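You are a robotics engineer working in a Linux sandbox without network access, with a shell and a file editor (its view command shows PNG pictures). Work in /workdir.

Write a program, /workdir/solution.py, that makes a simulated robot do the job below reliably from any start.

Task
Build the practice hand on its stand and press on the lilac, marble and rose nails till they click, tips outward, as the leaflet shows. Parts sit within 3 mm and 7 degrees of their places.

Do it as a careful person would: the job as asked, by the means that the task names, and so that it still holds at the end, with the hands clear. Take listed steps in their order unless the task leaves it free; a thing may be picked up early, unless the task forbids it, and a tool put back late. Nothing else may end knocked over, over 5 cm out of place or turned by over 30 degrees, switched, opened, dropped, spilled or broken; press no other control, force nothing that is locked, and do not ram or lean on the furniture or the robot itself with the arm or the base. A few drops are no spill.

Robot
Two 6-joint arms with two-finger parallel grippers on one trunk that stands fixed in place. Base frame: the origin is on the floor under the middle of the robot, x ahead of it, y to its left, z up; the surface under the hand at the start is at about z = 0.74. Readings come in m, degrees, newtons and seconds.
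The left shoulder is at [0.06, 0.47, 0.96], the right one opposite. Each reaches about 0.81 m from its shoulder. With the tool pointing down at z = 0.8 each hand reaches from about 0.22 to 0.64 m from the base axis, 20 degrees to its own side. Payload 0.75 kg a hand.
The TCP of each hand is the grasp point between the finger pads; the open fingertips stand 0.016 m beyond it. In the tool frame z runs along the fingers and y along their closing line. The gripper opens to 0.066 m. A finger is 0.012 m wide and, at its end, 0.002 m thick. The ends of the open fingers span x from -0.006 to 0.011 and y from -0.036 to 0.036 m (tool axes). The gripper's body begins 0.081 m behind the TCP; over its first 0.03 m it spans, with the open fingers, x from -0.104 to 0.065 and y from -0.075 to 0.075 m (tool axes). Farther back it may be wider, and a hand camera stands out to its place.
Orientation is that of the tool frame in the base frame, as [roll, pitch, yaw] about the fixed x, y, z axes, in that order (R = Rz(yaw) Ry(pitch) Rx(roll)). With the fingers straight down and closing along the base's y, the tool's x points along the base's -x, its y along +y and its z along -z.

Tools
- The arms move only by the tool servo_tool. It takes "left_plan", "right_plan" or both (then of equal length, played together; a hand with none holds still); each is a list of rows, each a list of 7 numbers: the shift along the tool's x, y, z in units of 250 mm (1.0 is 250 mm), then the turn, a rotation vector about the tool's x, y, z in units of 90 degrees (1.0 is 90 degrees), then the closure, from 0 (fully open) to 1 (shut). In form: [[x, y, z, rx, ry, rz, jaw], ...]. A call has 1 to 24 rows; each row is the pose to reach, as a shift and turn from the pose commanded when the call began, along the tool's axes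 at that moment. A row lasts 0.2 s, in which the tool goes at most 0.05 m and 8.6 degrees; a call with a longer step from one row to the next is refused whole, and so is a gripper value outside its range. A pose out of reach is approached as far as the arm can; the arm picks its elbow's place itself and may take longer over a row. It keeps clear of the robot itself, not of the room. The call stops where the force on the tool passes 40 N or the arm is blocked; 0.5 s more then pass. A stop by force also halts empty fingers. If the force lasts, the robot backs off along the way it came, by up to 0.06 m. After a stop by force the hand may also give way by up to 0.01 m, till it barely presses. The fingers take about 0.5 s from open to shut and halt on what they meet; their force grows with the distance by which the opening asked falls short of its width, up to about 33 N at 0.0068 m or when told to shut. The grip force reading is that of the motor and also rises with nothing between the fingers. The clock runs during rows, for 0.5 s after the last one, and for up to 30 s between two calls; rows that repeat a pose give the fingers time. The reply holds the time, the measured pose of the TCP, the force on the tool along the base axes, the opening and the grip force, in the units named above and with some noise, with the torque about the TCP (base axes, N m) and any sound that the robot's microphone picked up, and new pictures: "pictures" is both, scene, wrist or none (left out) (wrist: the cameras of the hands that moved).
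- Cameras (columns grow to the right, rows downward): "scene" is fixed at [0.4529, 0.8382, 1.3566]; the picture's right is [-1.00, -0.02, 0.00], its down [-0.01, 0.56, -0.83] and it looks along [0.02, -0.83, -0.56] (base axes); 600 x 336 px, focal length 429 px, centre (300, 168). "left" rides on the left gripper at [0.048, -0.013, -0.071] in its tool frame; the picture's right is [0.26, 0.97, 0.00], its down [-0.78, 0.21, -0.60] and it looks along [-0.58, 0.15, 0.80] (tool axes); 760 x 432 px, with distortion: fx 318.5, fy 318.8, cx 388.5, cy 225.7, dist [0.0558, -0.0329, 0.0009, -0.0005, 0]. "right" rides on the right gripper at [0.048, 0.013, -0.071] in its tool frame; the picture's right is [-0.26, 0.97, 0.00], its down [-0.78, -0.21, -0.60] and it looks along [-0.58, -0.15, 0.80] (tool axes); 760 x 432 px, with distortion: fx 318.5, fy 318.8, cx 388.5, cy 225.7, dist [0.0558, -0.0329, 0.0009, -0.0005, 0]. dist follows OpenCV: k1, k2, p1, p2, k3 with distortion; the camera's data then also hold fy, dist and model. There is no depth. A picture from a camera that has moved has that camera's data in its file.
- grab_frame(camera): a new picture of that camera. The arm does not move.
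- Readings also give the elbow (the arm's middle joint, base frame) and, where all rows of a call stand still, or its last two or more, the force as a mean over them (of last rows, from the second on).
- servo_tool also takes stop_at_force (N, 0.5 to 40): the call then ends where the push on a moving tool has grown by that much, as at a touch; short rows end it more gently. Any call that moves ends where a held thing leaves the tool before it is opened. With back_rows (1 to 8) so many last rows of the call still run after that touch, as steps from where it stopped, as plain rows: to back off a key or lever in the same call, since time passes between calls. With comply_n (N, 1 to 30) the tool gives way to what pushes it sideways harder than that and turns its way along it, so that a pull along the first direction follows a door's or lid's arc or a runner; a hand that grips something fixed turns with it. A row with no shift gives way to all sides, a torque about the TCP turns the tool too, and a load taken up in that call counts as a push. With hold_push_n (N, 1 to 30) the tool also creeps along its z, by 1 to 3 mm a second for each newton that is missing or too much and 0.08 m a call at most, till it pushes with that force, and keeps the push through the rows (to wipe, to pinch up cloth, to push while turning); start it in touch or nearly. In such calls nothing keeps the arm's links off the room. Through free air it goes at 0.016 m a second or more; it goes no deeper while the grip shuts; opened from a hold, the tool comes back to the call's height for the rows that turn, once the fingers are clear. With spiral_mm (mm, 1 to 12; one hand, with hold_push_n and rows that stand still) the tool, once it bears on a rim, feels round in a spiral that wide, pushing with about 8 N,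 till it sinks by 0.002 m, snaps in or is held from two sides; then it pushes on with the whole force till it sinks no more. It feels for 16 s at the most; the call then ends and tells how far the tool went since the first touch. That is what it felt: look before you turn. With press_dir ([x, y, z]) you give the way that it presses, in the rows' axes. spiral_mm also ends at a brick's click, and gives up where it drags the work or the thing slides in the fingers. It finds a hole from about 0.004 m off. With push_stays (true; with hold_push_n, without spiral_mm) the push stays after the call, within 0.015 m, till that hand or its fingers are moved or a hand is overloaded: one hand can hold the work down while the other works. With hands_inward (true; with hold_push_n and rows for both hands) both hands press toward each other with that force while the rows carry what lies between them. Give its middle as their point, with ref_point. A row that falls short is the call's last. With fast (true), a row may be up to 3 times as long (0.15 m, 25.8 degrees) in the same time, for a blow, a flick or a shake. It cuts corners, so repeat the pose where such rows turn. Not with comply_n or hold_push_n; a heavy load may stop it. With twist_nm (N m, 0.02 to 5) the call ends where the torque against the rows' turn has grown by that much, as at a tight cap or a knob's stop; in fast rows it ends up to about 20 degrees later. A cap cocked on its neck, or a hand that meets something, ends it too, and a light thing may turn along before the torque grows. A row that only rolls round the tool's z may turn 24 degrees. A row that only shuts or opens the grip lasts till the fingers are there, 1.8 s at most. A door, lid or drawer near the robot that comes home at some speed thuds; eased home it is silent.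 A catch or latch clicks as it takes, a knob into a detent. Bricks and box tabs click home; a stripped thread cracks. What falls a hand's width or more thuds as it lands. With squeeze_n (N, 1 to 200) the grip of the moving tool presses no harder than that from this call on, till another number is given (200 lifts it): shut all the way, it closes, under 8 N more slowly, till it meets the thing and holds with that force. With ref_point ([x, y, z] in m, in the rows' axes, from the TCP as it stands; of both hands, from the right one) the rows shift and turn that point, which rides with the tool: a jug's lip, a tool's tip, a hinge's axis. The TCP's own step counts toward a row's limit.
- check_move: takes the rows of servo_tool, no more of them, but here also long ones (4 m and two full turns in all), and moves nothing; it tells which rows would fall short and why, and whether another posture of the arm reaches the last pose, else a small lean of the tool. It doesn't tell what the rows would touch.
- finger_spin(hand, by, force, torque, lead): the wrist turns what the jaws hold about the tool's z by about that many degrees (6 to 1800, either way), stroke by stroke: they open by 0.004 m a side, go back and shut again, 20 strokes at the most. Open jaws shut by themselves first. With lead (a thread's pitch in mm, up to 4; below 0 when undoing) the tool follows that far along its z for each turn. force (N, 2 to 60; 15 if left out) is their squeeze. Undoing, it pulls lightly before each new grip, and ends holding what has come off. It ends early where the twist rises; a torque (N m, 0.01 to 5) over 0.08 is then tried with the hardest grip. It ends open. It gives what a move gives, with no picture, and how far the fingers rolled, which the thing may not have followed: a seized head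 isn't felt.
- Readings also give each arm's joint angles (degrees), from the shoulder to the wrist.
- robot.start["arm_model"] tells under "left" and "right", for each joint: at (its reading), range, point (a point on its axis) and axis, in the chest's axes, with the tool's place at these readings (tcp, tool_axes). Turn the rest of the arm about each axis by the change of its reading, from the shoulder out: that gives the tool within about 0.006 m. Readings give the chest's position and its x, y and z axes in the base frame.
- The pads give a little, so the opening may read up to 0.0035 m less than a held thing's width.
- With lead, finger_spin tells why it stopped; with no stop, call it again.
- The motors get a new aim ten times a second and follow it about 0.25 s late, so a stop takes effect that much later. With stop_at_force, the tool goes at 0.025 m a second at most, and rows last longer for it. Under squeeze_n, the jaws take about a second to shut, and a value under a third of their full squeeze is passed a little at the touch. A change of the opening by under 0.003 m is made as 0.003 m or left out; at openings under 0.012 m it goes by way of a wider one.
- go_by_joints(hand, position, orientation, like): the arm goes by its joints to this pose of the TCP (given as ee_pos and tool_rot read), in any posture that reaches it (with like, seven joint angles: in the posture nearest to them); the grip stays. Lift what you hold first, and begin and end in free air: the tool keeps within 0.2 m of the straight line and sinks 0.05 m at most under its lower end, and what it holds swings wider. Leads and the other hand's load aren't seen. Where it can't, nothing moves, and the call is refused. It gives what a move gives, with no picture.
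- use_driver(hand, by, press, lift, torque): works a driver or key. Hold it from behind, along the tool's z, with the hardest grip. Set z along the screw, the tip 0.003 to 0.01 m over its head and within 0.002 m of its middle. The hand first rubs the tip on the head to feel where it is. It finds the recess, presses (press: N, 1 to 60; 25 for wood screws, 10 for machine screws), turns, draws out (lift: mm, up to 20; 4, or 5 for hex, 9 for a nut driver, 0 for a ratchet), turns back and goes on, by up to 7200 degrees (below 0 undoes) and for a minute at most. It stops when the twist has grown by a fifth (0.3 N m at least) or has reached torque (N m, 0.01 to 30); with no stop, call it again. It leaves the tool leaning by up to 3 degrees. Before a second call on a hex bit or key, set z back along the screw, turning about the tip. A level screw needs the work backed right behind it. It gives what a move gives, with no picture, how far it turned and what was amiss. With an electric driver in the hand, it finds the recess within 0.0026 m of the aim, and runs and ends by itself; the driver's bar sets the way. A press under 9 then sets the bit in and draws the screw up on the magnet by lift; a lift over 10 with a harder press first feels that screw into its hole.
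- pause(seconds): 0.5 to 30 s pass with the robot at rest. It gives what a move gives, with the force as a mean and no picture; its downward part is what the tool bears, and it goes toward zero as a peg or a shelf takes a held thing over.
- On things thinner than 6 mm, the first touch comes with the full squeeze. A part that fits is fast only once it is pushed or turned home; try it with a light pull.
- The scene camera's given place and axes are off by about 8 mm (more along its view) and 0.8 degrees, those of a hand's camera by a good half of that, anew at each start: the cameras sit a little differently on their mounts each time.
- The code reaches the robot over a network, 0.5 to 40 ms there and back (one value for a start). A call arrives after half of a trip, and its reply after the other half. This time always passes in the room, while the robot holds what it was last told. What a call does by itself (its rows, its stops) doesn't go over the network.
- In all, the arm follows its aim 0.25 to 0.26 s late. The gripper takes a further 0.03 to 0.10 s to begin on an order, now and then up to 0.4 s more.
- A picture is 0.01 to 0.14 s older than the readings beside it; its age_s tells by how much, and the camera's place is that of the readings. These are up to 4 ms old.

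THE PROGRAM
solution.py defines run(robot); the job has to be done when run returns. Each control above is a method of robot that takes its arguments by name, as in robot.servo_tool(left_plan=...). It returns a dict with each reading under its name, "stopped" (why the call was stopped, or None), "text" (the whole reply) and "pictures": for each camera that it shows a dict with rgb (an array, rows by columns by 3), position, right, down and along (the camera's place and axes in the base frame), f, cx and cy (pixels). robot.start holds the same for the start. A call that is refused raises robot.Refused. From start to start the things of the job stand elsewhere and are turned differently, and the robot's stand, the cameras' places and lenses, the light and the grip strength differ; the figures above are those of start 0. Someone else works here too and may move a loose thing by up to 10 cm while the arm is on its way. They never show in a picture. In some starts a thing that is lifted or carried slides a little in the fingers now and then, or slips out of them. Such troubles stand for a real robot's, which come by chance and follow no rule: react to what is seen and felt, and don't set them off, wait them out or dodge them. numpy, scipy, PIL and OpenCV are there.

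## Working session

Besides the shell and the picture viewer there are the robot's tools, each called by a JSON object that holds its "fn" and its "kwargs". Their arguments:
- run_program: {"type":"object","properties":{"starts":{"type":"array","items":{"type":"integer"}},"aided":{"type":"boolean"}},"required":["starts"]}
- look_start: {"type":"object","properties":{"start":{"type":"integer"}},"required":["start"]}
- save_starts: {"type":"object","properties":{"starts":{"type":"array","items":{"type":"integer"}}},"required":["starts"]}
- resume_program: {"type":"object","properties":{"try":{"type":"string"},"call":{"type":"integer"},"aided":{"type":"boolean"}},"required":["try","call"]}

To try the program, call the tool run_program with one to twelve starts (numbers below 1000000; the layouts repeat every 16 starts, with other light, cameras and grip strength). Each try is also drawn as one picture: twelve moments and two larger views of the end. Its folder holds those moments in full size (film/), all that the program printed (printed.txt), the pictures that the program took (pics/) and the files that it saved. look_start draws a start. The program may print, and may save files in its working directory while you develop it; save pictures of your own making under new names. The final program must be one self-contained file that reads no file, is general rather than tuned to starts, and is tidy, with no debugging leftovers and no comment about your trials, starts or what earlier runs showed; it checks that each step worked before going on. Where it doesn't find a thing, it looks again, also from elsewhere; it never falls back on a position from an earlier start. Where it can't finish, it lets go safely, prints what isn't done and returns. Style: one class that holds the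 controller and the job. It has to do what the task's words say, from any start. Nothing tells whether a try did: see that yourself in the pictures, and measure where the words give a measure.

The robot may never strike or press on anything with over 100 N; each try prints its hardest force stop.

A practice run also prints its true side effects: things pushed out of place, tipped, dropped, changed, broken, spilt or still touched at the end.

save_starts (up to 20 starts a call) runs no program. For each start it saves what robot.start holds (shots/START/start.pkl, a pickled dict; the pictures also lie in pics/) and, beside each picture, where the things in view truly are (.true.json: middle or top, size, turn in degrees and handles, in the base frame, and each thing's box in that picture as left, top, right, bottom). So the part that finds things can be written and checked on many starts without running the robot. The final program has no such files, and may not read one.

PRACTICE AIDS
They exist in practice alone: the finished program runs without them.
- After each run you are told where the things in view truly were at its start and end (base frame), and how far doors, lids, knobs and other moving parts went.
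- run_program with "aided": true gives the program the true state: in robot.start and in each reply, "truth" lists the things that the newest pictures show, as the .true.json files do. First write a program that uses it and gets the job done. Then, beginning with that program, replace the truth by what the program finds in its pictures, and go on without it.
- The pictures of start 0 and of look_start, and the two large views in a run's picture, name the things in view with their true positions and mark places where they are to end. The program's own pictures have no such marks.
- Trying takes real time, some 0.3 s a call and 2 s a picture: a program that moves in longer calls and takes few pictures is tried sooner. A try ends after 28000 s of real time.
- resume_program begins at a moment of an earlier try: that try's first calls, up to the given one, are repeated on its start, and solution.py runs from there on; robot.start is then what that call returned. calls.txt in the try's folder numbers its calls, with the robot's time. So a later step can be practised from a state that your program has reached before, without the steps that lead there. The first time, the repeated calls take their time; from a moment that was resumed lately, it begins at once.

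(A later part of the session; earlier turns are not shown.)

```bash
cd /workdir; cat fitdev.py; cat dev.py; cat cal.py
```

```text
"""General (slow, numeric) multi-view fitting for building the models."""
from cal import *
import core as c
from core import shape,box,prism,outline,find_edges,project,apply,Bag,SKIN,WHITE,BOARD,PURPLE,ROSE,PALE,GREY,DARK,HIDDEN,shift,spin,from_twist,to_twist,spread
def soft(off,fit,pred,sig):
    w=fit*np.exp(-0.5*((off-pred[:,None])/sig)**2)
    s=w.sum(1); return (w*off).sum(1)/np.maximum(s,1e-9), s/(s+0.12)
def refine_cam(view,C,world,extra=(),prior=spread(10,4),reaches=(30,14,6,4),C0=None,gap=5):
    """world: (body,T,track); extra: occluders in the camera frame"""
    C0=C if C0 is None else C0
    for L in reaches:
        scene=[(b,inv(C)@T) for b,T,_ in world]+list(extra)
        Js=[];O=[];Fi=[]
        for b,T,tr in world:
            if not tr: continue
            r=outline(view,b,inv(C)@T,scene,gap)
            if len(r.points)==0: continue
            o,f=find_edges(view,r,L);P=apply(inv(C)@T,r.points)
            J=np.stack([((project(view,apply(from_twist(-e*1e-5),P))-r.pixels)*r.normal).sum(1)/1e-5 for e in np.eye(6)],1)
            Js.append(J);O.append(o);Fi.append(f)
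        J=np.vstack(Js);O=np.vstack(O);Fi=np.vstack(Fi);x=np.zeros(6);x0=to_twist(inv(C0)@C)
        for sig in np.geomspace(L/2,max(.8,L/8),6):
            d,w=soft(O,Fi,J@x,sig);W=w/(sig**2*4)
            H=J.T@(J*W[:,None])+np.diag(prior**-2.);x=np.linalg.solve(H,J.T@(W*d)-x0/prior**2)
        C=C@from_twist(x)
    res=d-J@x
    return C,Bag(n=len(w),hit=w.mean(),rms=np.sqrt((w*res**2).sum()/w.sum()),sd=np.sqrt(np.diag(inv(H))))
def overlay(view,scene,sc=1,crop=None,gamma=1,rot=True,gap=2.5,edges=False):
    im=np.clip(view.rgb,0,255);im=(255*(im/255)**gamma).astype(np.uint8)
    x0,y0,x1,y1=crop or (0,0,im.shape[1],im.shape[0])
    im=cv2.warpAffine(im,np.array([[1/sc,0,x0+.5/sc-.5],[0,1/sc,y0+.5/sc-.5]]),(int((x1-x0)*sc),int((y1-y0)*sc)),flags=cv2.INTER_CUBIC|cv2.WARP_INVERSE_MAP)
    for b,T in scene:
        r=outline(view,b,T,scene,gap)
        for p in r.pixels:
            q=np.round((p-[x0,y0]+.5)*sc-.5).astype(int)
            if 0<=q[0]<im.shape[1] and 0<=q[1]<im.shape[0]: im[q[1]:q[1]+1+(sc>2),q[0]:q[0]+1+(sc>2)]=(0,255,0)
    return np.ascontiguousarray(im[::-1,::-1]) if rot else im
MOUNT={h:T_(Rot.from_matrix(np.array([[.2564*s,.9666,0],[-.7757,.2058*s,-.5967],[-.5765,.1529*s,.8026]]).T).as_matrix(),[.0483,-.0126*s,-.0708]) for h,s in (('left',1),('right',-1))}
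from scipy.spatial import cKDTree
def bundle(make,p0,psd,groups,reaches=(14,8,5,4,4),gap=4,verbose=True):
    """make(p)->{name:[(points mm,tone),..]}; group: Bag(C,C0,prior,views=[(view,[(name,T or fn(p),track)],extra)])"""
    p=np.array(p0,float);p0=p.copy();psd=np.broadcast_to(np.array(psd,float),p.shape);n=len(p)
    cat=lambda S:np.vstack([np.asarray(s[0],float) for s in S])*1e-3
    Tof=lambda T,p:T(p) if callable(T) else T
    for L in reaches:
        S=make(p);B={k:shape(*v) for k,v in S.items()};V={k:cat(v) for k,v in S.items()}
        dV={k:[] for k in S}
        for e in np.eye(n):
            S2=make(p+e*1e-3)
            for k in S: dV[k].append((cat(S2[k])-V[k])/1e-3)
        dV={k:np.array(v).reshape(n,-1,3) for k,v in dV.items()};eidx={k:cKDTree(V[k]).query(B[k].edges)[1] for k in S}
        D=[]
        for g in groups:
            Jc=[];Jp=[];O=[];Fi=[];tn=[]
            for view,world,extra in g.views:
                scene=[(B[k],inv(g.C)@Tof(T,p)) for k,T,_ in world]+list(extra)
                for k,Tf,tr in world:
                    if not tr: continue
                    T=Tof(Tf,p);U=inv(g.C)@T;r=outline(view,B[k],U,scene,gap)
                    if len(r.points)==0: continue
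                    o,f=find_edges(view,r,L);P=apply(U,r.points)
                    G=np.stack([((project(view,P+e*1e-6)-r.pixels)*r.normal).sum(1)/1e-6 for e in np.eye(3)],1)
                    Jc.append(-np.c_[G,np.cross(P,G)])
                    E=B[k].edges;a=E[:,0];d=E[:,1]-a;t=np.clip(np.einsum('nek,ek->ne',r.points[:,None]-a,d)/(d*d).sum(1),0,1)
                    e=np.linalg.norm(r.points[:,None]-a-t[...,None]*d,axis=2).argmin(1);t=t[np.arange(len(e)),e][:,None]
                    dP=(dV[k][:,eidx[k][e,0]]*(1-t)+dV[k][:,eidx[k][e,1]]*t)@U[:3,:3].T
                    if callable(Tf):
                        for j,ee in enumerate(np.eye(n)):
                            T2=Tf(p+ee*1e-3)
                            if not np.array_equal(T2,T): dP[j]+=(apply(inv(g.C)@T2,r.points)-P)/1e-3
                    Jp.append(np.einsum('pnk,nk->np',dP,G));O.append(o);Fi.append(f);tn.append(r.tone)
            D.append(Bag(Jc=np.vstack(Jc),Jp=np.vstack(Jp),O=np.vstack(O),F=np.vstack(Fi),tone=np.concatenate(tn),x=np.zeros(6),x0=to_twist(inv(g.C0)@g.C)))
        dp=np.zeros(n)
        for sig in np.geomspace(L/2,max(.8,L/6),5):
            Hp=np.diag(psd**-2.);bp=-(p-p0)/psd**2
            for g,d in zip(groups,D):
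                d.m,d.w=soft(d.O,d.F,d.Jc@d.x+d.Jp@dp,sig);W=d.w/(sig**2*4)
                d.Hi=inv(d.Jc.T@(d.Jc*W[:,None])+np.diag(g.prior**-2.));d.b=d.Jc.T@(W*d.m)-d.x0/g.prior**2;d.Hcp=d.Jc.T@(d.Jp*W[:,None])
                Hp=Hp+d.Jp.T@(d.Jp*W[:,None])-d.Hcp.T@d.Hi@d.Hcp;bp=bp+d.Jp.T@(W*d.m)-d.Hcp.T@d.Hi@d.b
            dp=np.linalg.solve(Hp,bp) if n else dp
            for d in D: d.x=d.Hi@(d.b-d.Hcp@dp)
        p=p+dp
        for g,d in zip(groups,D):
            g.C=g.C@from_twist(d.x);d.res=d.m-d.Jc@d.x-d.Jp@dp;g.hit=d.w.mean();g.rms=np.sqrt((d.w*d.res**2).sum()/d.w.sum());g.sd=np.sqrt(np.diag(d.Hi));g.cov=d.Hi
    if verbose:
        w=np.concatenate([d.w for d in D]);res=np.concatenate([d.res for d in D]);tn=np.concatenate([d.tone for d in D])
        for t in np.unique(tn): m=tn==t;print('tone',t,'n',m.sum(),'hit %.2f mean %.2f rms %.2f'%(w[m].mean(),(w*res)[m].sum()/w[m].sum(),np.sqrt((w*res**2)[m].sum()/w[m].sum())))
    return p,(np.sqrt(np.diag(inv(Hp))) if n else None)
MD=np.array([1000]*3+[57.3]*3)
def jaw_solids(s,tone=HIDDEN,grow=0.0):
    tip=np.array([(8,0,20.15),(-1.9,0,20.15),(8,1.75,20.15),(-1.9,1.75,20.15),(19,5.6,-38),(19.7,26.8,-38),(-22.6,5.6,-38),(-22.6,13,-38)],float)
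    tip=tip+grow*np.array([(1,-1,1),(-1,-1,1),(1,1,1),(-1,1,1),(1,-1,0),(1,1,0),(-1,-1,0),(-1,1,0)])
    a=np.radians(np.arange(-40,101,20))
    lower=np.array([(15.5+12.3*np.cos(t),y,-47.2+12.3*np.sin(t)) for t in a for y in (5,32)]+[(-22,5,-36),(-33,6,-64),(-33,32,-64)])
    return [(tip*[1,s,1],tone),(lower*[1,s,1],HIDDEN)]
JAW={s:shape(*jaw_solids(s,HIDDEN,.6)) for s in (1,-1)}
def grip_occ(M,w): return [(JAW[s],inv(M)@shift(y=s*w/2)) for s in (1,-1)]
def toolT(r,h): return T_(mat(r[h+'_tool_rot']),r[h+'_ee_pos'])
def raw_ortho(view,C,T,x0,x1,y0,y1,z,res,plane='xy'):
    xs=np.arange(x0,x1,res);ys=np.arange(y1,y0,-res);a,b,d=np.broadcast_arrays(xs[None],ys[:,None],z)
    G=np.stack({'xy':(a,b,d),'xz':(a,d,b),'yz':(d,a,b)}[plane],-1)*1e-3
    im=np.clip(c.sample(view.rgb,project(view,apply(inv(C)@T,G))),0,255).astype(np.uint8)
    return im
def ticks(im,x0,x1,y0,y1,res,step=10,lab=20):
    for x in range(int(np.ceil(x0/step))*step,int(x1),step):
        for y in range(int(np.ceil(y0/step))*step,int(y1)+1,step):
            cv2.circle(im,(int(round((x-x0)/res)),int(round((y1-y)/res))),0 if (x%50 or y%50) else 2,(0,255,0),-1)
        if x%lab==0: cv2.putText(im,str(x),(int((x-x0)/res)-8,10),0,.33,(255,0,0),1,cv2.LINE_AA)
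    for y in range(int(np.ceil(y0/lab))*lab,int(y1),lab): cv2.putText(im,str(y),(0,int((y1-y)/res)+3),0,.33,(255,0,0),1,cv2.LINE_AA)
    return im
import numpy as np, json, pickle, cv2
from scipy.spatial.transform import Rotation as Rot
def rpy(R): return Rot.from_matrix(R).as_euler('xyz',degrees=True).tolist()
def mat(e): return Rot.from_euler('xyz',e,degrees=True).as_matrix()
def Rz(a): return Rot.from_euler('z',a,degrees=True).as_matrix()
def Ry(a): return Rot.from_euler('y',a,degrees=True).as_matrix()
def Rx(a): return Rot.from_euler('x',a,degrees=True).as_matrix()
DOWN=np.diag([-1.,1,-1])
def brief(r,h):
    return f"t={r['t']} pos={r[h+'_ee_pos']} rot={r[h+'_tool_rot']} F={r[h+'_ft_force']} w={r[h+'_gripper_width']} g={r[h+'_finger_force']} stop={r['stopped']}"
class Rec:
    """Wraps the robot and records all calls."""
    def __init__(s,robot):
        s.r=robot; s.start=robot.start; s.Refused=robot.Refused; s.log=[('start',{},robot.start)]
    def __getattr__(s,n):
        f=getattr(s.r,n)
        def g(**k):
            r=f(**k); s.log.append((n,k,r)); return r
        return g
    def save(s,fn='log.pkl'):
        pickle.dump(s.log,open(fn,'wb'))
def plot(fn,panels,W=500,H=260,cols=3):
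    ims=[]
    C=[(200,0,0),(0,0,220),(0,150,0),(150,0,150),(0,150,150),(0,0,0)]
    for title,series in panels:
        im=np.full((H,W,3),255,np.uint8)
        xs=np.concatenate([s[0] for s in series]);ys=np.concatenate([s[1] for s in series])
        x0,x1,y0,y1=xs.min(),xs.max()+1e-9,ys.min(),ys.max()+1e-9
        f=lambda x,y:np.stack([45+(np.asarray(x)-x0)/(x1-x0)*(W-55),H-20-(np.asarray(y)-y0)/(y1-y0)*(H-40)],1).astype(np.int32)
        if y0<0<y1: cv2.polylines(im,[f([x0,x1],[0,0])],False,(200,200,200))
        for k,s in enumerate(series):
            p=f(s[0],s[1])
            if len(s)<3: cv2.polylines(im,[p],False,C[k%6],1,cv2.LINE_AA)
            for q in p: cv2.circle(im,tuple(int(v) for v in q),1 if len(s)<3 else 2,C[k%6],-1)
        T=lambda t,p:cv2.putText(im,t,p,0,0.38,(0,0,0),1,cv2.LINE_AA)
        T(title,(60,12));T(f'{y1:.3g}',(0,24));T(f'{y0:.3g}',(0,H-20));T(f'{x0:.4g}',(40,H-5));T(f'{x1:.4g}',(W-50,H-5))
        ims.append(im)
    while len(ims)%cols: ims.append(np.full((H,W,3),255,np.uint8))
    cv2.imwrite(fn,np.vstack([np.hstack(ims[i:i+cols]) for i in range(0,len(ims),cols)]))
class Kin:
    J=[0,1,3,4,5,6]
    def __init__(s,start,h):
        m=start['arm_model'][h]; c=np.array([0,0,0.96])
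        s.at=np.radians(np.array(m['at'])[s.J]); s.pt=np.array(m['point'])[s.J]+c
        s.ax=np.array(m['axis'])[s.J]; s.ax/=np.linalg.norm(s.ax,axis=1)[:,None]
        s.p=np.array(m['tcp'])+c; s.R=Rot.from_matrix(np.array(m['tool_axes']).T).as_matrix()
    def fk(s,q):
        R=np.eye(3);t=np.zeros(3);A=[];P=[]
        for i in range(6):
            A.append(R@s.ax[i]);P.append(R@s.pt[i]+t)
            Ri=Rot.from_rotvec(s.ax[i]*(q[i]-s.at[i])).as_matrix()
            t=R@(s.pt[i]-Ri@s.pt[i])+t; R=R@Ri
        p=R@s.p+t;A=np.array(A)
        return p,R@s.R,np.vstack([np.cross(A,p-np.array(P)).T,A.T])
    def ik(s,p,R,q):
        q=q.copy()
        for i in range(30):
            p0,R0,J=s.fk(q); e=np.r_[p-p0,Rot.from_matrix(R@R0.T).as_rotvec()]
            if np.abs(e).max()<1e-7: break
            q+=np.linalg.solve(J.T@J+1e-6*np.eye(6),J.T@e)
        return q
"""Modelling helpers: undistorted views and camera poses from known rectangles."""
from dev import *
from scipy.optimize import least_squares
from scipy.ndimage import map_coordinates
np.set_printoptions(precision=4,suppress=True,linewidth=170)
def T_(R=np.eye(3),p=(0,0,0)):
    T=np.eye(4);T[:3,:3]=R;T[:3,3]=p;return T
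def X(T,P): return np.asarray(P)@T[:3,:3].T+T[:3,3]
def ex(x): return T_(Rot.from_rotvec(x[3:6]).as_matrix(),x[:3])
def lg(T): return np.r_[T[:3,3],Rot.from_matrix(T[:3,:3]).as_rotvec()]
inv=np.linalg.inv
F,CX,CY=318.6,388.5,225.7
def und(p):
    K=np.array([[p['f'],0,p['cx']],[0,p['fy'],p['cy']],[0,0,1]]);K2=np.array([[F,0,CX],[0,F,CY],[0,0,1]])
    m=cv2.initUndistortRectifyMap(K,np.array(p['dist']),None,K2,(760,432),cv2.CV_32FC1)
    return cv2.remap(p['rgb'],m[0],m[1],cv2.INTER_CUBIC)
def camT(p): return T_(Rot.from_matrix(np.stack([p['right'],p['down'],p['along']],1)).as_matrix(),p['position'])
def proj(C,P):
    Q=X(inv(C),P);return Q[...,:2]/Q[...,2:]*F+[CX,CY]
def onz(C,uv,z):
    d=np.c_[(np.atleast_2d(uv)-[CX,CY])/F,np.ones(len(np.atleast_2d(uv)))]@C[:3,:3].T
    return C[:3,3]+d*((z-C[2,3])/d[:,2])[:,None]
def rect(T,sx,sy,z):
    return X(T,[[-sx/2,-sy/2,z],[sx/2,-sy/2,z],[sx/2,sy/2,z],[-sx/2,sy/2,z]])
def draw(im,C,polys,sc=1,col=(0,255,0),closed=True,off=(0,0)):
    for P in polys:
        P=np.asarray(P)
        for a,b in zip(P,np.roll(P,-1,0)) if closed else zip(P[:-1],P[1:]):
            S=a+np.linspace(0,1,12)[:,None]*(b-a);S=S[X(inv(C),S)[:,2]>0.02]
            if len(S)>1: cv2.polylines(im,[np.round((((proj(C,S)-off+.5)*sc-.5)*16)).astype(np.int32)],False,col,1,cv2.LINE_AA,4)
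def ortho(img,C,T,x0,x1,y0,y1,z,res):
    xs=np.arange(x0,x1,res);ys=np.arange(y1,y0,-res);G=np.stack(np.broadcast_arrays(xs[None],ys[:,None],z),-1)
    uv=proj(C,X(T,G)).astype(np.float32)
    return cv2.remap(img,uv[...,0],uv[...,1],cv2.INTER_CUBIC)
def grid(ims,n,fn='v/a.png'):
    ims=list(ims)
    while len(ims)%n: ims.append(np.zeros_like(ims[0]))
    cv2.imwrite(fn,np.vstack([np.hstack(ims[i:i+n]) for i in range(0,len(ims),n)])[...,::-1])
```

```bash
cd /workdir; cat an9.py; echo ------; cat an11.py; echo ------; cat an12.py; echo -----; cat solution.py; echo ----; cat sheet.py up.py; cat shots/2/pics/*left*.true.json | head -c 2500; ls shots/2/pics
```

```text
from fitdev import *
L=pickle.load(open('runs/005_start15/log.pkl','rb'))
pj,CL,CR=pickle.load(open('m_jaw.pkl','rb'));M={'left':CL,'right':CR}
def make(p):
    return {'S':[(box((-90,90),(-100,100),(p[0]-.1,p[0])),WHITE)],'PB':[(box((-80,80),(-110,110),(5.9,6)),BOARD)],'FB':[(box((-105,105),(-100,100),(5.9,6)),BOARD)]}
S=lambda p:T_(Rz(-93+p[3]),[0.479+p[1]*1e-3,0.081+p[2]*1e-3,0.74])
PB=lambda p:T_(Rz(-90+p[6]),[0.448+p[4]*1e-3,0.303+p[5]*1e-3,0.74])
FB=T_(Rz(-90),[0.445,-0.17,0.74])
G=[]
for i in [4]+list(range(12,60,2))+list(range(62,80,2)):
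    r=L[i][2];h=list(r['pictures'])[0];pic=r['pictures'][h];Tt=camT(pic)@inv(MOUNT[h]);C=Tt@M[h]
    G.append(Bag(i=i,h=h,Tt=Tt,C=C,C0=C,prior=spread(8,4),views=[(c.develop(pic),[('S',S,True),('PB',PB,True),('FB',FB,True)],grip_occ(M[h],.066))]))
p0=[8,0,0,0,0,0,0]
bundle(make,p0,1e-3,G,reaches=(40,25,14))
p,sd=bundle(make,p0,[3,.5,.5,.5,.5,.5,.5],G,reaches=(10,8,5,4))
print(p,sd)
def basis(g):
    r=L[g.i][2];K=Kin(L[0][2],g.h);q=np.radians(np.array(r[g.h+'_joint angles'])[K.J]);pp,R,J=K.fk(q)
    Rb=np.kron(np.eye(2),R.T);Jt=Rb@J
    # gravity moments of a point mass near the wrist
    m=(J[:3]+np.cross(J[3:].T,-0.12*R[:,2]).T)[2]
    return np.c_[Jt,np.eye(6),Jt[:,1]*m[1],Jt[:,2]*m[2],Jt[:,4]*m[4]]
pr=np.r_[np.radians([1,1,1,2,2,4]),spread(3,.5),.1,.1,.1]
for rep in range(3):
  for h in ('left','right'):
    gs=[g for g in G if g.h==h];w=np.ones(len(gs))
    A=[basis(g) for g in gs];E=[to_twist(inv(g.Tt)@g.C@inv(M[h])) for g in gs]
    R_,t_=M[h][:3,:3],M[h][:3,3];Ad=np.block([[R_,np.cross(t_,R_.T).T],[np.zeros((3,3)),R_]])
    W=[inv(Ad@g.cov@Ad.T+np.diag(spread(.5,.2)**2)) for g in gs]
    for it in range(10):
        x=np.linalg.solve(sum(k*a.T@b@a for k,a,b in zip(w,A,W))+np.diag(pr**-2),sum(k*a.T@b@e for k,a,b,e in zip(w,A,W,E)))
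        d2=np.array([(e-a@x)@b@(e-a@x) for a,b,e in zip(A,W,E)]);w=1/(1+d2/12)
    for g,a,e in zip(gs,A,E):
        if rep==2: print(g.i,end=' ');print(((e-a@x)*MD).round(1),end=' ')
        else: g.C0=g.C=g.Tt@from_twist(a@x)@M[h];g.prior=spread(2,.7)
    if rep==2: print(h,np.degrees(x[:6]),x[6:12]*MD,x[12:])
  if rep<2:
    p,sd=bundle(make,p,[3,.5,.5,.5,.5,.5,.5] if rep else 1e-3,G,reaches=(14,8,5,4)) if rep else bundle(make,[6,0,0,0,0,0,0],1e-3,G,reaches=(14,8,5,4));print(p)
for g in G: g.view=g.views[0][0];g.occ=g.views[0][2];del g.views
pickle.dump((G,S(p),PB(p),FB),open('m_cams.pkl','wb'))
------
from fitdev import *
G,S,PB,FB=pickle.load(open('m_cams.pkl','rb'))
P0=dict(plate=(9,2),kx=(-10,2),ky=(24,2),kw=(8,1),kl=(20,2),kz=(24,2),kc=(2.5,1),kh=(35,1),sx1=(-40,2),sx2=(20,2),sy=(-69,2),sw=(4,1),sh=(15,2),sc=(1.5,.5),
 Sx=(0,.5),Sy=(0,.5),Sa=(0,.4),Bx=(0,.5),By=(0,.5),Ba=(0,.4),Px=(0,1),Py=(0,1),Pa=(0,.5),Cx=(0,1),Cy=(0,1),Ca=(0,.5),
 pz0=(3,2),pz1=(20,2),pz2=(25,.3),ps2=(.9,.05),ps0=(.95,.05),pr=(88,3),pa1=(7,1),pa2=(21,1),hw=(4.6,.5),hh=(4.6,.5),hz=(12.5,1),hx1=(10.7,1),hx2=(31.5,1),tx=(47.5,1),ty=(-18,1),
 cr0=(118,3),cr1=(140,3),cc=(129,.01),ca=(29,1),ch=(15,2),cb=(0,1))
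OUT=[(-26,65),(27,65),(27,49),(29,35),(47,9),(55,-8),(40,-28),(42,-55),(22,-63),(0,-65.5),(-22,-63),(-41,-55),(-43,-28),(-41,-1),(-35,20),(-28,35),(-26.5,49)]
for i,(x,y) in enumerate(OUT): P0[f'x{i}']=(x,1.5 if i!=9 else .01);P0[f'y{i}']=(y,1.5)
names=list(P0);D=lambda p:Bag(**dict(zip(names,p)))
def peg(x,y,w,l,z0,z1,z2,ch): return np.vstack([box((x-w,x+w),(y-l,y+l),(z0,z1)),box((x-w+ch,x+w-ch),(y-l+ch,y+l-ch),(z2,))])
def make(p):
    d=D(p);O=np.array([(getattr(d,f'x{i}'),getattr(d,f'y{i}')) for i in range(len(OUT))])
    st=[(box((-90,90),(-100,100),(d.plate-.1,d.plate)),WHITE),(box((-35,15),(-13,65),(d.plate,d.kz)),WHITE),(peg(d.kx,d.ky,d.kw,d.kl,d.kz,d.kh,38,d.kc),GREY)]
    st+=[(peg(x,d.sy,d.sw,d.sw,d.plate,d.sh-2,d.sh,d.sc),GREY) for x in (d.sx1,d.sx2)]
    def lay(ix): return np.vstack([prism(O[ix]*d.ps0,0),prism(O[ix],d.pz0,d.pz1),prism(O[ix]*d.ps2,d.pz2)])
    pa=[(lay(ix),SKIN) for ix in ([0,1,2,16],[16,2,3,15],[3,6,7,8,9,10,11,12,13,14,15],[3,4,5,6,13])]
    for (a,b),x in (((7,8),d.hx2),((8,9),d.hx1),((9,10),-d.hx1),((10,11),-d.hx2),((5,6),d.tx)):
        t=(O[b]-O[a])/np.linalg.norm(O[b]-O[a]);n=np.array([-t[1],t[0]]);m=O[a]+t*(x-O[a][0])/t[0]
        pa.append((prism([m+t*d.hw*s+n*k for s in (1,-1) for k in (-.1,.1)],d.hz-d.hh,d.hz+d.hh),GREY))
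    A=np.radians(np.linspace(-d.ca,d.ca,9));arc=lambda r,a:(r*np.sin(a),d.cc-9-r*np.cos(a))
    cr=[(prism([arc(r,a) for r in (d.cr0,d.cr1) for a in A[i:i+2]],d.cb,d.ch),PURPLE) for i in range(8)]
    for a in np.radians([-27.8,-14,0,14,27.8]): cr.append((prism([arc(r,a+s*.012) for r in (d.cr0+2,d.cr1-2) for s in (1,-1)],d.ch-1,20),PURPLE))
    return {'S':st,'PB':[(box((-80,80),(-110,110),(5.9,6)),BOARD)],'FB':[(box((-105,105),(-100,100),(5.9,6)),BOARD)],'P':pa,'C':cr}
def mv(k,x,y,z,a): return lambda p:(lambda d:T_(Rz(a+getattr(d,k+'a')),[x+getattr(d,k+'x')*1e-3,y+getattr(d,k+'y')*1e-3,z]))(D(p))
W=[('S',mv('S',.479,.081,.74,-93),True),('PB',mv('B',.448,.303,.74,-90),True),('FB',FB,True),('P',mv('P',.482,.308,.746,-90),True),('C',mv('C',.37,.303,.746,-90),True)]
G=[g for g in G if g.h=='left']
for g in G: g.views=[(g.view,W,g.occ)];g.C=g.C0;g.prior=spread(1,.3)
p0=np.array([P0[n][0] for n in names],float);ps=[P0[n][1] for n in names]
p,sd=bundle(make,p0,ps,G,reaches=(10,8,6,5,4,4))
print(' '.join(f'{n}={v:.2f}({s:.2f})' for n,v,s in zip(names,p,sd)))
print([(g.i,round(float(g.rms),2)) for g in G])
B={k:shape(*v) for k,v in make(p).items()}
ims=[]
for g in G:
    if g.i in (24,38,42,56,48,44): ims.append(overlay(g.view,[(B[k],inv(g.C)@(T(p) if callable(T) else T)) for k,T,_ in W]+g.occ,1.5,(130,0,640,290),gamma=.7))
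grid(ims,2)
------
from fitdev import *
G,S,PB,FB=pickle.load(open('m_cams.pkl','rb'))
P0=dict(w=(8.5,.5),h=(8,.3),wt=(10,.5),ht=(9,.3),e=(3,1),k=(.9,.1),kt=(.75,.1),bed=(3,1),tw=(6.8,1),tb=(7,1),t2=(.7,.2),t3=(.2,.2),tz=(0,2),Lm=(75,1),Ll=(85,1),Lt=(57,1),pw=(4.5,.5),pl=(16,1),pc=(2,1),y0=(0,1),
 n0=(5,1),n1=(7.4,.5),n2=(7.4,.5),n3=(6,1),n4=(4,1),nl=(13.5,.5),nh=(3,1),nt=(5,.5),ns=(.6,.2),ny=(0,1))
names=list(P0);D=lambda p:Bag(**dict(zip(names,p)))
a=np.radians(np.arange(16)*22.5+11.25)
def ring(y,w,h,e,z=0): 
    r=(np.abs(np.cos(a))**e+np.abs(np.sin(a))**e)**(-1/e);return np.c_[w*r*np.cos(a),np.full(16,y),z+h*r*np.sin(a)]
def finger(d,L,w,h,k):
    body=np.vstack([ring(0,w,h,d.e),ring(-.4*L,w,h,d.e),ring(20-L,w*k,h*k,d.e)])
    hh=(d.tb+d.bed)/2;zc=(d.bed-d.tb)/2
    tip=np.vstack([ring(21-L,d.tw,hh,d.e,zc),ring(9-L,d.tw,hh*.95,d.e,zc+hh*.05),ring(3.5-L,d.tw*d.t2,hh*d.t2,d.e,zc*d.t2+d.tz*(1-d.t2)),ring(-L,d.tw*d.t3,hh*d.t3,d.e,zc*d.t3+d.tz*(1-d.t3))])
    peg=np.vstack([box((-d.pw,d.pw),(0.01,d.pl-d.pc),(-d.pw,d.pw)),box((d.pc-d.pw,d.pw-d.pc),(d.pl,),(d.pc-d.pw,d.pw-d.pc))])
    return [(body,SKIN),(tip,SKIN),(peg,PALE)]
def nail(d,t):
    o=np.array([(s*x,y) for s in (1,-1) for x,y in ((d.n0,d.nl),(d.n1,10.5),(d.n2,0),(d.n3,-6),(d.n4,-10.3),(1,-d.nl))])
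    return [(np.vstack([prism(o,0),prism(o[o[:,1]>-9]*1.0001,d.nh),prism(o*[d.ns,.9]+[0,.5],d.nt)[o[:,1]>-9]]),t)]
def make(p):
    d=D(p)
    return {'S':[(box((-90,90),(-100,100),(8.6,8.7)),WHITE)],'FB':[(box((-105,105),(-100,100),(5.9,6)),BOARD)],'m':finger(d,d.Lm,d.w,d.h,d.k),'l':finger(d,d.Ll,d.w,d.h,d.k),'t':finger(d,d.Lt,d.wt,d.ht,d.kt),'r':nail(d,ROSE),'p':nail(d,PURPLE),'w':nail(d,PALE)}
f=lambda y,z:lambda p:T_(Rz(-90),[.5165+D(p).y0*1e-3,y,z])
n=lambda y:lambda p:T_(Rz(-90),[.372+D(p).ny*1e-3,y,.758])
W=[('S',S,True),('FB',FB,True),('l',f(-.09,.754),True),('t',f(-.13,.755),True),('m',f(-.17,.754),True),('m',f(-.25,.754),True)]+[(k,n(-.09-.04*i),True) for i,k in enumerate('wprwp')]
G=[g for g in G if g.h=='right' or g.i in (4,16,28)]
for g in G: g.views=[(g.view,W,g.occ)];g.C=g.C0;g.prior=spread(1,.3)
p0=np.array([P0[n][0] for n in names],float);ps=[P0[n][1] for n in names]
p,sd=bundle(make,p0,ps,G,reaches=(10,8,6,5,4,4),gap=3)
print(' '.join(f'{n}={v:.2f}({s:.2f})' for n,v,s in zip(names,p,sd)))
print([(g.i,round(float(g.rms),2)) for g in G])
B={k:shape(*v) for k,v in make(p).items()}
ims=[]
for g in G:
    if g.i in (62,66,68,78): ims.append(overlay(g.view,[(B[k],inv(g.C)@(T(p) if callable(T) else T)) for k,T,_ in W]+g.occ,2,(200,30,580,320),gamma=.7))
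grid(ims,2)
-----
import sys; sys.path.insert(0,'/workdir')
from dev import *
def run(robot):
    rb=Rec(robot)
    def go(h,p,R,pic=True):
        try: r=rb.go_by_joints(hand=h,position=list(map(float,p)),orientation=rpy(R))
        except robot.Refused as e:
            print('refused',p,rpy(R),e); return
        r=rb.servo_tool(**{h+'_plan':[[0]*7]*2},pictures='wrist' if pic else 'none')
        print(len(rb.log)-1,brief(r,h),list(r['pictures']))
    def look(h,target,dist,yaw,pitch=0,roll=0):
        R=Rz(yaw)@Ry(-pitch)@Rx(roll)@DOWN
        d=np.array([-0.42,0.1 if h=='left' else -0.1,0.9]);d/=np.linalg.norm(d)
        cam=np.array(target)-R@d*dist
        go(h,cam-R@np.array([0.048,-0.013 if h=='left' else 0.013,-0.071]),R)
    go('right',[0.35,-0.35,1.0],DOWN,False)
    go('left',[0.40,0.06,0.90],DOWN)
    for j in (0.2,0.4,0.6,0.8,1.0):
        r=rb.servo_tool(left_plan=[[0]*6+[j]]*4,right_plan=[[0]*6+[j]]*4,pictures='wrist'); print(len(rb.log)-1,brief(r,'left'))
    r=rb.servo_tool(left_plan=[[0]*7]*4,right_plan=[[0]*7]*4)
    S=[0.479,0.081,0.75]
    for a in ((0.26,0,-20),(0.2,0,0),(0.2,-45,0),(0.2,-90,0),(0.22,-130,-10),(0.2,45,-10),(0.2,-50,25),(0.2,0,25),(0.18,-90,25),(0.2,-30,-20),(0.3,-30,0)):
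        look('left',S,*a)
    P=[0.482,0.302,0.76]
    for a in ((0.22,0,-25),(0.17,0,0),(0.17,-60,0),(0.17,60,0),(0.15,0,30),(0.15,-70,30),(0.15,70,25),(0.2,-100,-20)):
        look('left',P,*a)
    P=[0.37,0.303,0.76]
    for a in ((0.18,0,-25),(0.15,0,0),(0.15,-60,0),(0.15,60,0),(0.13,0,30),(0.13,-80,25),(0.16,-120,-10)):
        look('left',P,*a)
    go('left',[0.35,0.3,1.0],DOWN,False)
    P=[0.487,-0.15,0.755]
    for a in ((0.3,0,-20),(0.18,0,-25),(0.15,0,0),(0.15,60,0),(0.15,90,15),(0.17,130,-10),(0.15,-40,0),(0.2,60,-20)):
        look('right',P,*a)
    P=[0.372,-0.17,0.76]
    for a in ((0.13,0,-25),(0.12,0,0),(0.12,60,0),(0.11,90,20),(0.12,-50,0),(0.11,0,30),(0.13,140,0),(0.25,0,-10)):
        look('right',P,*a)
    rb.save()
----
import sys,pickle,cv2,numpy as np
# usage: sheet.py log scale cols idx...  (pictures of log entries, turned 180)
L=pickle.load(open(sys.argv[1],'rb')); sc=float(sys.argv[2]); n=int(sys.argv[3])
idx=[]
for a in sys.argv[4:]:
    if '-' in a: x,y=a.split('-'); idx+=range(int(x),min(len(L),int(y)+1))
    else: idx.append(int(a))
ims=[]
for i in idx:
    for c,p in L[i][2].get('pictures',{}).items():
        if c=='scene': continue
        im=cv2.resize(np.ascontiguousarray(p['rgb'][::-1,::-1,::-1]),None,fx=sc,fy=sc,interpolation=cv2.INTER_AREA if sc<1 else cv2.INTER_CUBIC)
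        cv2.putText(im,f'{i}{c[0]}',(3,14),0,0.5,(0,255,255),1,cv2.LINE_AA); ims.append(im)
while len(ims)%n: ims.append(np.zeros_like(ims[0]))
cv2.imwrite('v/a.png',np.vstack([np.hstack(ims[i:i+n]) for i in range(0,len(ims),n)]))
import sys,cv2,numpy as np
# usage: up.py out scale rot180 files...
out,sc,rot=sys.argv[1],float(sys.argv[2]),int(sys.argv[3])
ims=[]
for f in sys.argv[4:]:
    box=None
    if '@' in f:
        f,b=f.split('@'); box=[int(v) for v in b.split(',')]
    im=cv2.imread(f)
    if box: im=im[box[1]:box[3],box[0]:box[2]]
    if rot: im=im[::-1,::-1]
    ims.append(cv2.resize(im,None,fx=sc,fy=sc,interpolation=cv2.INTER_CUBIC))
W=max(i.shape[1] for i in ims);H=max(i.shape[0] for i in ims)
ims=[cv2.copyMakeBorder(i,0,H-i.shape[0],0,W-i.shape[1],0) for i in ims]
n=max(1,1600//W); n=min(n,len(ims))
while len(ims)%n: ims.append(np.zeros_like(ims[0]))
cv2.imwrite(out,np.vstack([np.hstack(ims[i:i+n]) for i in range(0,len(ims),n)]))
{"time_s": 0.0, "things": [{"name": "hand stand", "centre": [0.55, 0.071, 0.759], "size": [0.18, 0.2, 0.038], "yaw": -92.0, "tilt": 0, "foot_top_z": [0.74, 0.778], "box": [283, 139, 452, 293]}, {"name": "purple cradle bar", "centre": [0.384, 0.28, 0.753], "size": [0.136, 0.038, 0.02], "yaw": -105.0, "tilt": 8, "foot_top_z": [0.738, 0.768], "box": [521, 124, 617, 197]}, {"name": "practice palm", "centre": [0.539, 0.275, 0.758], "size": [0.098, 0.132, 0.025], "yaw": 76.0, "tilt": 0, "foot_top_z": [0.746, 0.771], "box": [452, 234, 503, 297]}, {"name": "long practice finger", "centre": [0.517, -0.045, 0.748], "size": [0.017, 0.101, 0.016], "yaw": 148.0, "tilt": 90, "foot_top_z": [0.74, 0.757], "box": [268, 194, 281, 222]}, {"name": "practice thumb", "centre": [0.546, -0.13, 0.755], "size": [0.02, 0.073, 0.018], "yaw": -90.0, "tilt": 0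, "foot_top_z": [0.746, 0.764]}, {"name": "medium practice finger", "centre": [0.537, -0.17, 0.754], "size": [0.017, 0.091, 0.016], "yaw": -90.0, "tilt": 0, "foot_top_z": [0.746, 0.762], "box": [147, 140, 165, 161]}, {"name": "short practice finger", "centre": [0.652, -0.221, 0.748], "size": [0.015, 0.075, 0.016], "yaw": 4.0, "tilt": 0, "foot_top_z": [0.74, 0.756]}, {"name": "medium practice finger", "centre": [0.524, -0.209, 0.754], "size": [0.017, 0.091, 0.016], "yaw": -77.0, "tilt": 0, "foot_top_z": [0.746, 0.762], "box": [95, 117, 132, 165]}, {"name": "marble nail", "centre": [0.422, -0.09, 0.76], "size": [0.015, 0.027, 0.005], "yaw": -90.0, "tilt": 0, "foot_top_z": [0.758, 0.763], "box": [223, 84, 240, 113]}, {"name": "lilac nail", "centre": [0.422, -0.13, 0.76], "size": [0.015, 0.027, 0.005], "yaw": -90.0, "tilt": 0, "foot_top_z": [0.758, 0.763], "box": [179, 71, 197, 102]}, {"name": "rose nail", "centre": [0.422, -0.17, 0.76], "size": [0.015, 0.027, 0.005], "yaw": -90.0, "tilt": 0, "foot_top_z": [0.758, 0.763], "box": [133, 57, 153, 89]}, {"name": "marble nail", "centre": [0.422, -0.21, 0.76], "size": [0.015, 0.027, 0.005], "yaw": -90.0, "tilt": 0, "foot_top_z": [0.758, 0.763], "box": [85, 44, 107, 77]}, {"name": "lilac nail", "centre": [0.422, -0.25, 0.76], "size": [0.015, 0.027, 0.005], "yaw": -90.0, "tilt": 0, "foot_top_z": [0.758, 0.763], "box": [38, 31, 61, 65]}, {"name": "finger board", "centre": [0.495, -0.17, 0.749], "size": [0.21, 0.2, 0.018], "yaw": -90.0, "tilt": 0, "foot_top_z": [0.74, 0.758], "box": [20, 3, 265, 172]}, {"name": "palm board", "centre": [0.52, 0.303, 0.743], "size": [0.16, 0.22, 0.006], "yaw": -1000_left.json
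000_left.png
000_left.true.json
000_right.json
000_right.png
000_right.true.json
000_scene.json
000_scene.png
000_scene.true.json
```

View /workdir/start0/pics/000_scene.png

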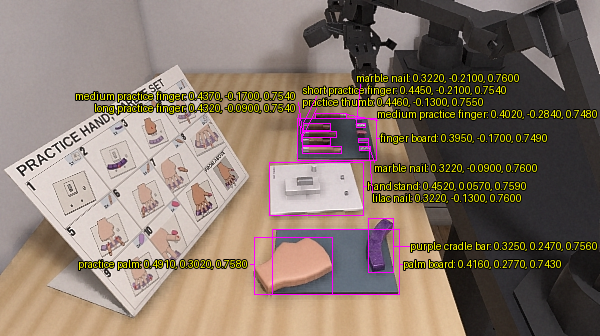

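```bash
cd /workdir; python3 sheet.py runs/005_start15/log.pkl 1 2 4 14 38 62; ls runs runs/002* v; python3 - <<'E'
import pickle
L=pickle.load(open('/workdir/runs/005_start15/log.pkl','rb'))
print(L[0][2].keys()); print(L[0][2]['arm_model']); print(L[4][2]['text'])
E
```

```text
runs:
002_start3
003_start12
004_start3
005_start15

runs/002_start3:
calls.txt
film
film.png
pics
printed.txt
solution.py

v:
a.png
b.png
c.png
scenes0.png
scenes1.png
dict_keys(['stopped', 'text', 't', 'left_ee_pos', 'left_tool_rot', 'left_ft_force', 'left_torque', 'left_gripper_width', 'left_finger_force', 'left_joint angles', 'left_elbow', 'right_ee_pos', 'right_tool_rot', 'right_ft_force', 'right_torque', 'right_gripper_width', 'right_finger_force', 'right_joint angles', 'right_elbow', 'chest position', 'chest axes', 'truth', 'pictures', 'arm_model'])
{'left': {'at': [52.43, 19.46, 0.0, 74.93, 0.06, 86.22, 52.39], 'range': [[-175.0, 175.0], [-104.0, 70.0], [0.0, 0.0], [2.0, 178.0], [-175.0, 175.0], [-105.0, 126.0], [-175.0, 175.0]], 'point': [[0.06, 0.47, -0.048], [0.06, 0.47, 0.0], [0.06, 0.47, 0.0], [0.1552, 0.3463, 0.263], [0.2768, 0.1882, 0.2477], [0.3376, 0.1092, 0.24], [0.3368, 0.11, 0.1353]], 'axis': [[0.0, 0.0, -1.0], [0.7926, 0.6098, 0.0], [0.0, 0.0, 0.0], [0.7926, 0.6098, 0.0], [-0.608, 0.7902, 0.0766], [0.7925, 0.6099, -0.001], [0.0074, -0.0079, 0.9999]], 'slides': [False, False, False, False, False, False, False], 'tcp': [0.3362, 0.1108, 0.0403], 'tool_axes': [[-1.0, -0.0003, 0.0066], [-0.0003, 1.0, 0.0079], [-0.0066, 0.0079, -0.9999]]}, 'right': {'at': [40.01, 6.38, 0.0, 97.38, -0.05, 76.83, 39.83], 'range': [[-175.0, 175.0], [-104.0, 70.0], [0.0, 0.0], [2.0, 178.0], [-175.0, 175.0], [-105.0, 126.0], [-175.0, 175.0]], 'point': [[0.06, -0.47, -0.0481], [0.06, -0.47, 0.0], [0.06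, -0.47, 0.0], [0.1309, -0.4105, 0.2915], [0.2797, -0.2856, 0.2439], [0.354, -0.2232, 0.2201], [0.3533, -0.2239, 0.1154]], 'axis': [[0.0, 0.0, 1.0], [-0.6429, 0.7659, 0.0], [0.0, 0.0, 0.0], [-0.6429, 0.7659, 0.0], [0.7439, 0.6245, -0.2379], [-0.6431, 0.7658, -0.0008], [-0.0074, -0.0073, -0.9999]], 'slides': [False, False, False, False, False, False, False], 'tcp': [0.3526, -0.2246, 0.0204], 'tool_axes': [[-1.0, -0.0025, 0.0066], [-0.0026, 1.0, -0.0072], [-0.0066, -0.0072, -1.0]]}}
t: 4.1
left_ee_pos: [0.3954, 0.0627, 0.8932]
left_tool_rot: [179.0, -0.8, 180.0]
left_ft_force: [-8.7, 9.3, -0.3]
left_mean force: [-8.0, 9.59, -0.41]
left_torque: [0.14, 0.19, 0.01]
left_gripper_width: 0.066
left_finger_force: 0.0
left_joint angles: [50.5, 39.9, 0.0, 61.5, 0.0, 79.9, 50.5]
left_elbow: [0.2111, 0.2859, 1.1519]
right_ee_pos: [0.3503, -0.3489, 0.9905]
right_tool_rot: [-179.3, -1.5, 180.0]
right_ft_force: [5.4, 3.5, -0.2]
right_mean force: [6.2, 2.99, 0.44]
right_torque: [0.08, -0.06, -0.04]
right_gripper_width: 0.066
right_finger_force: 0.0
right_joint angles: [22.7, -5.6, 0.0, 109.9, 0.0, 77.4, 22.7]
right_elbow: [0.088, -0.4581, 1.264]
left joints allow a turn about the tool's z of: [220.0, -120.0]
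chest position: [0.0002, 0.0001, 0.9601]
chest axes: [[1.0, 0.0, 0.0], [0.0, 1.0, 0.0], [0.0, 0.0, 1.0]]
```

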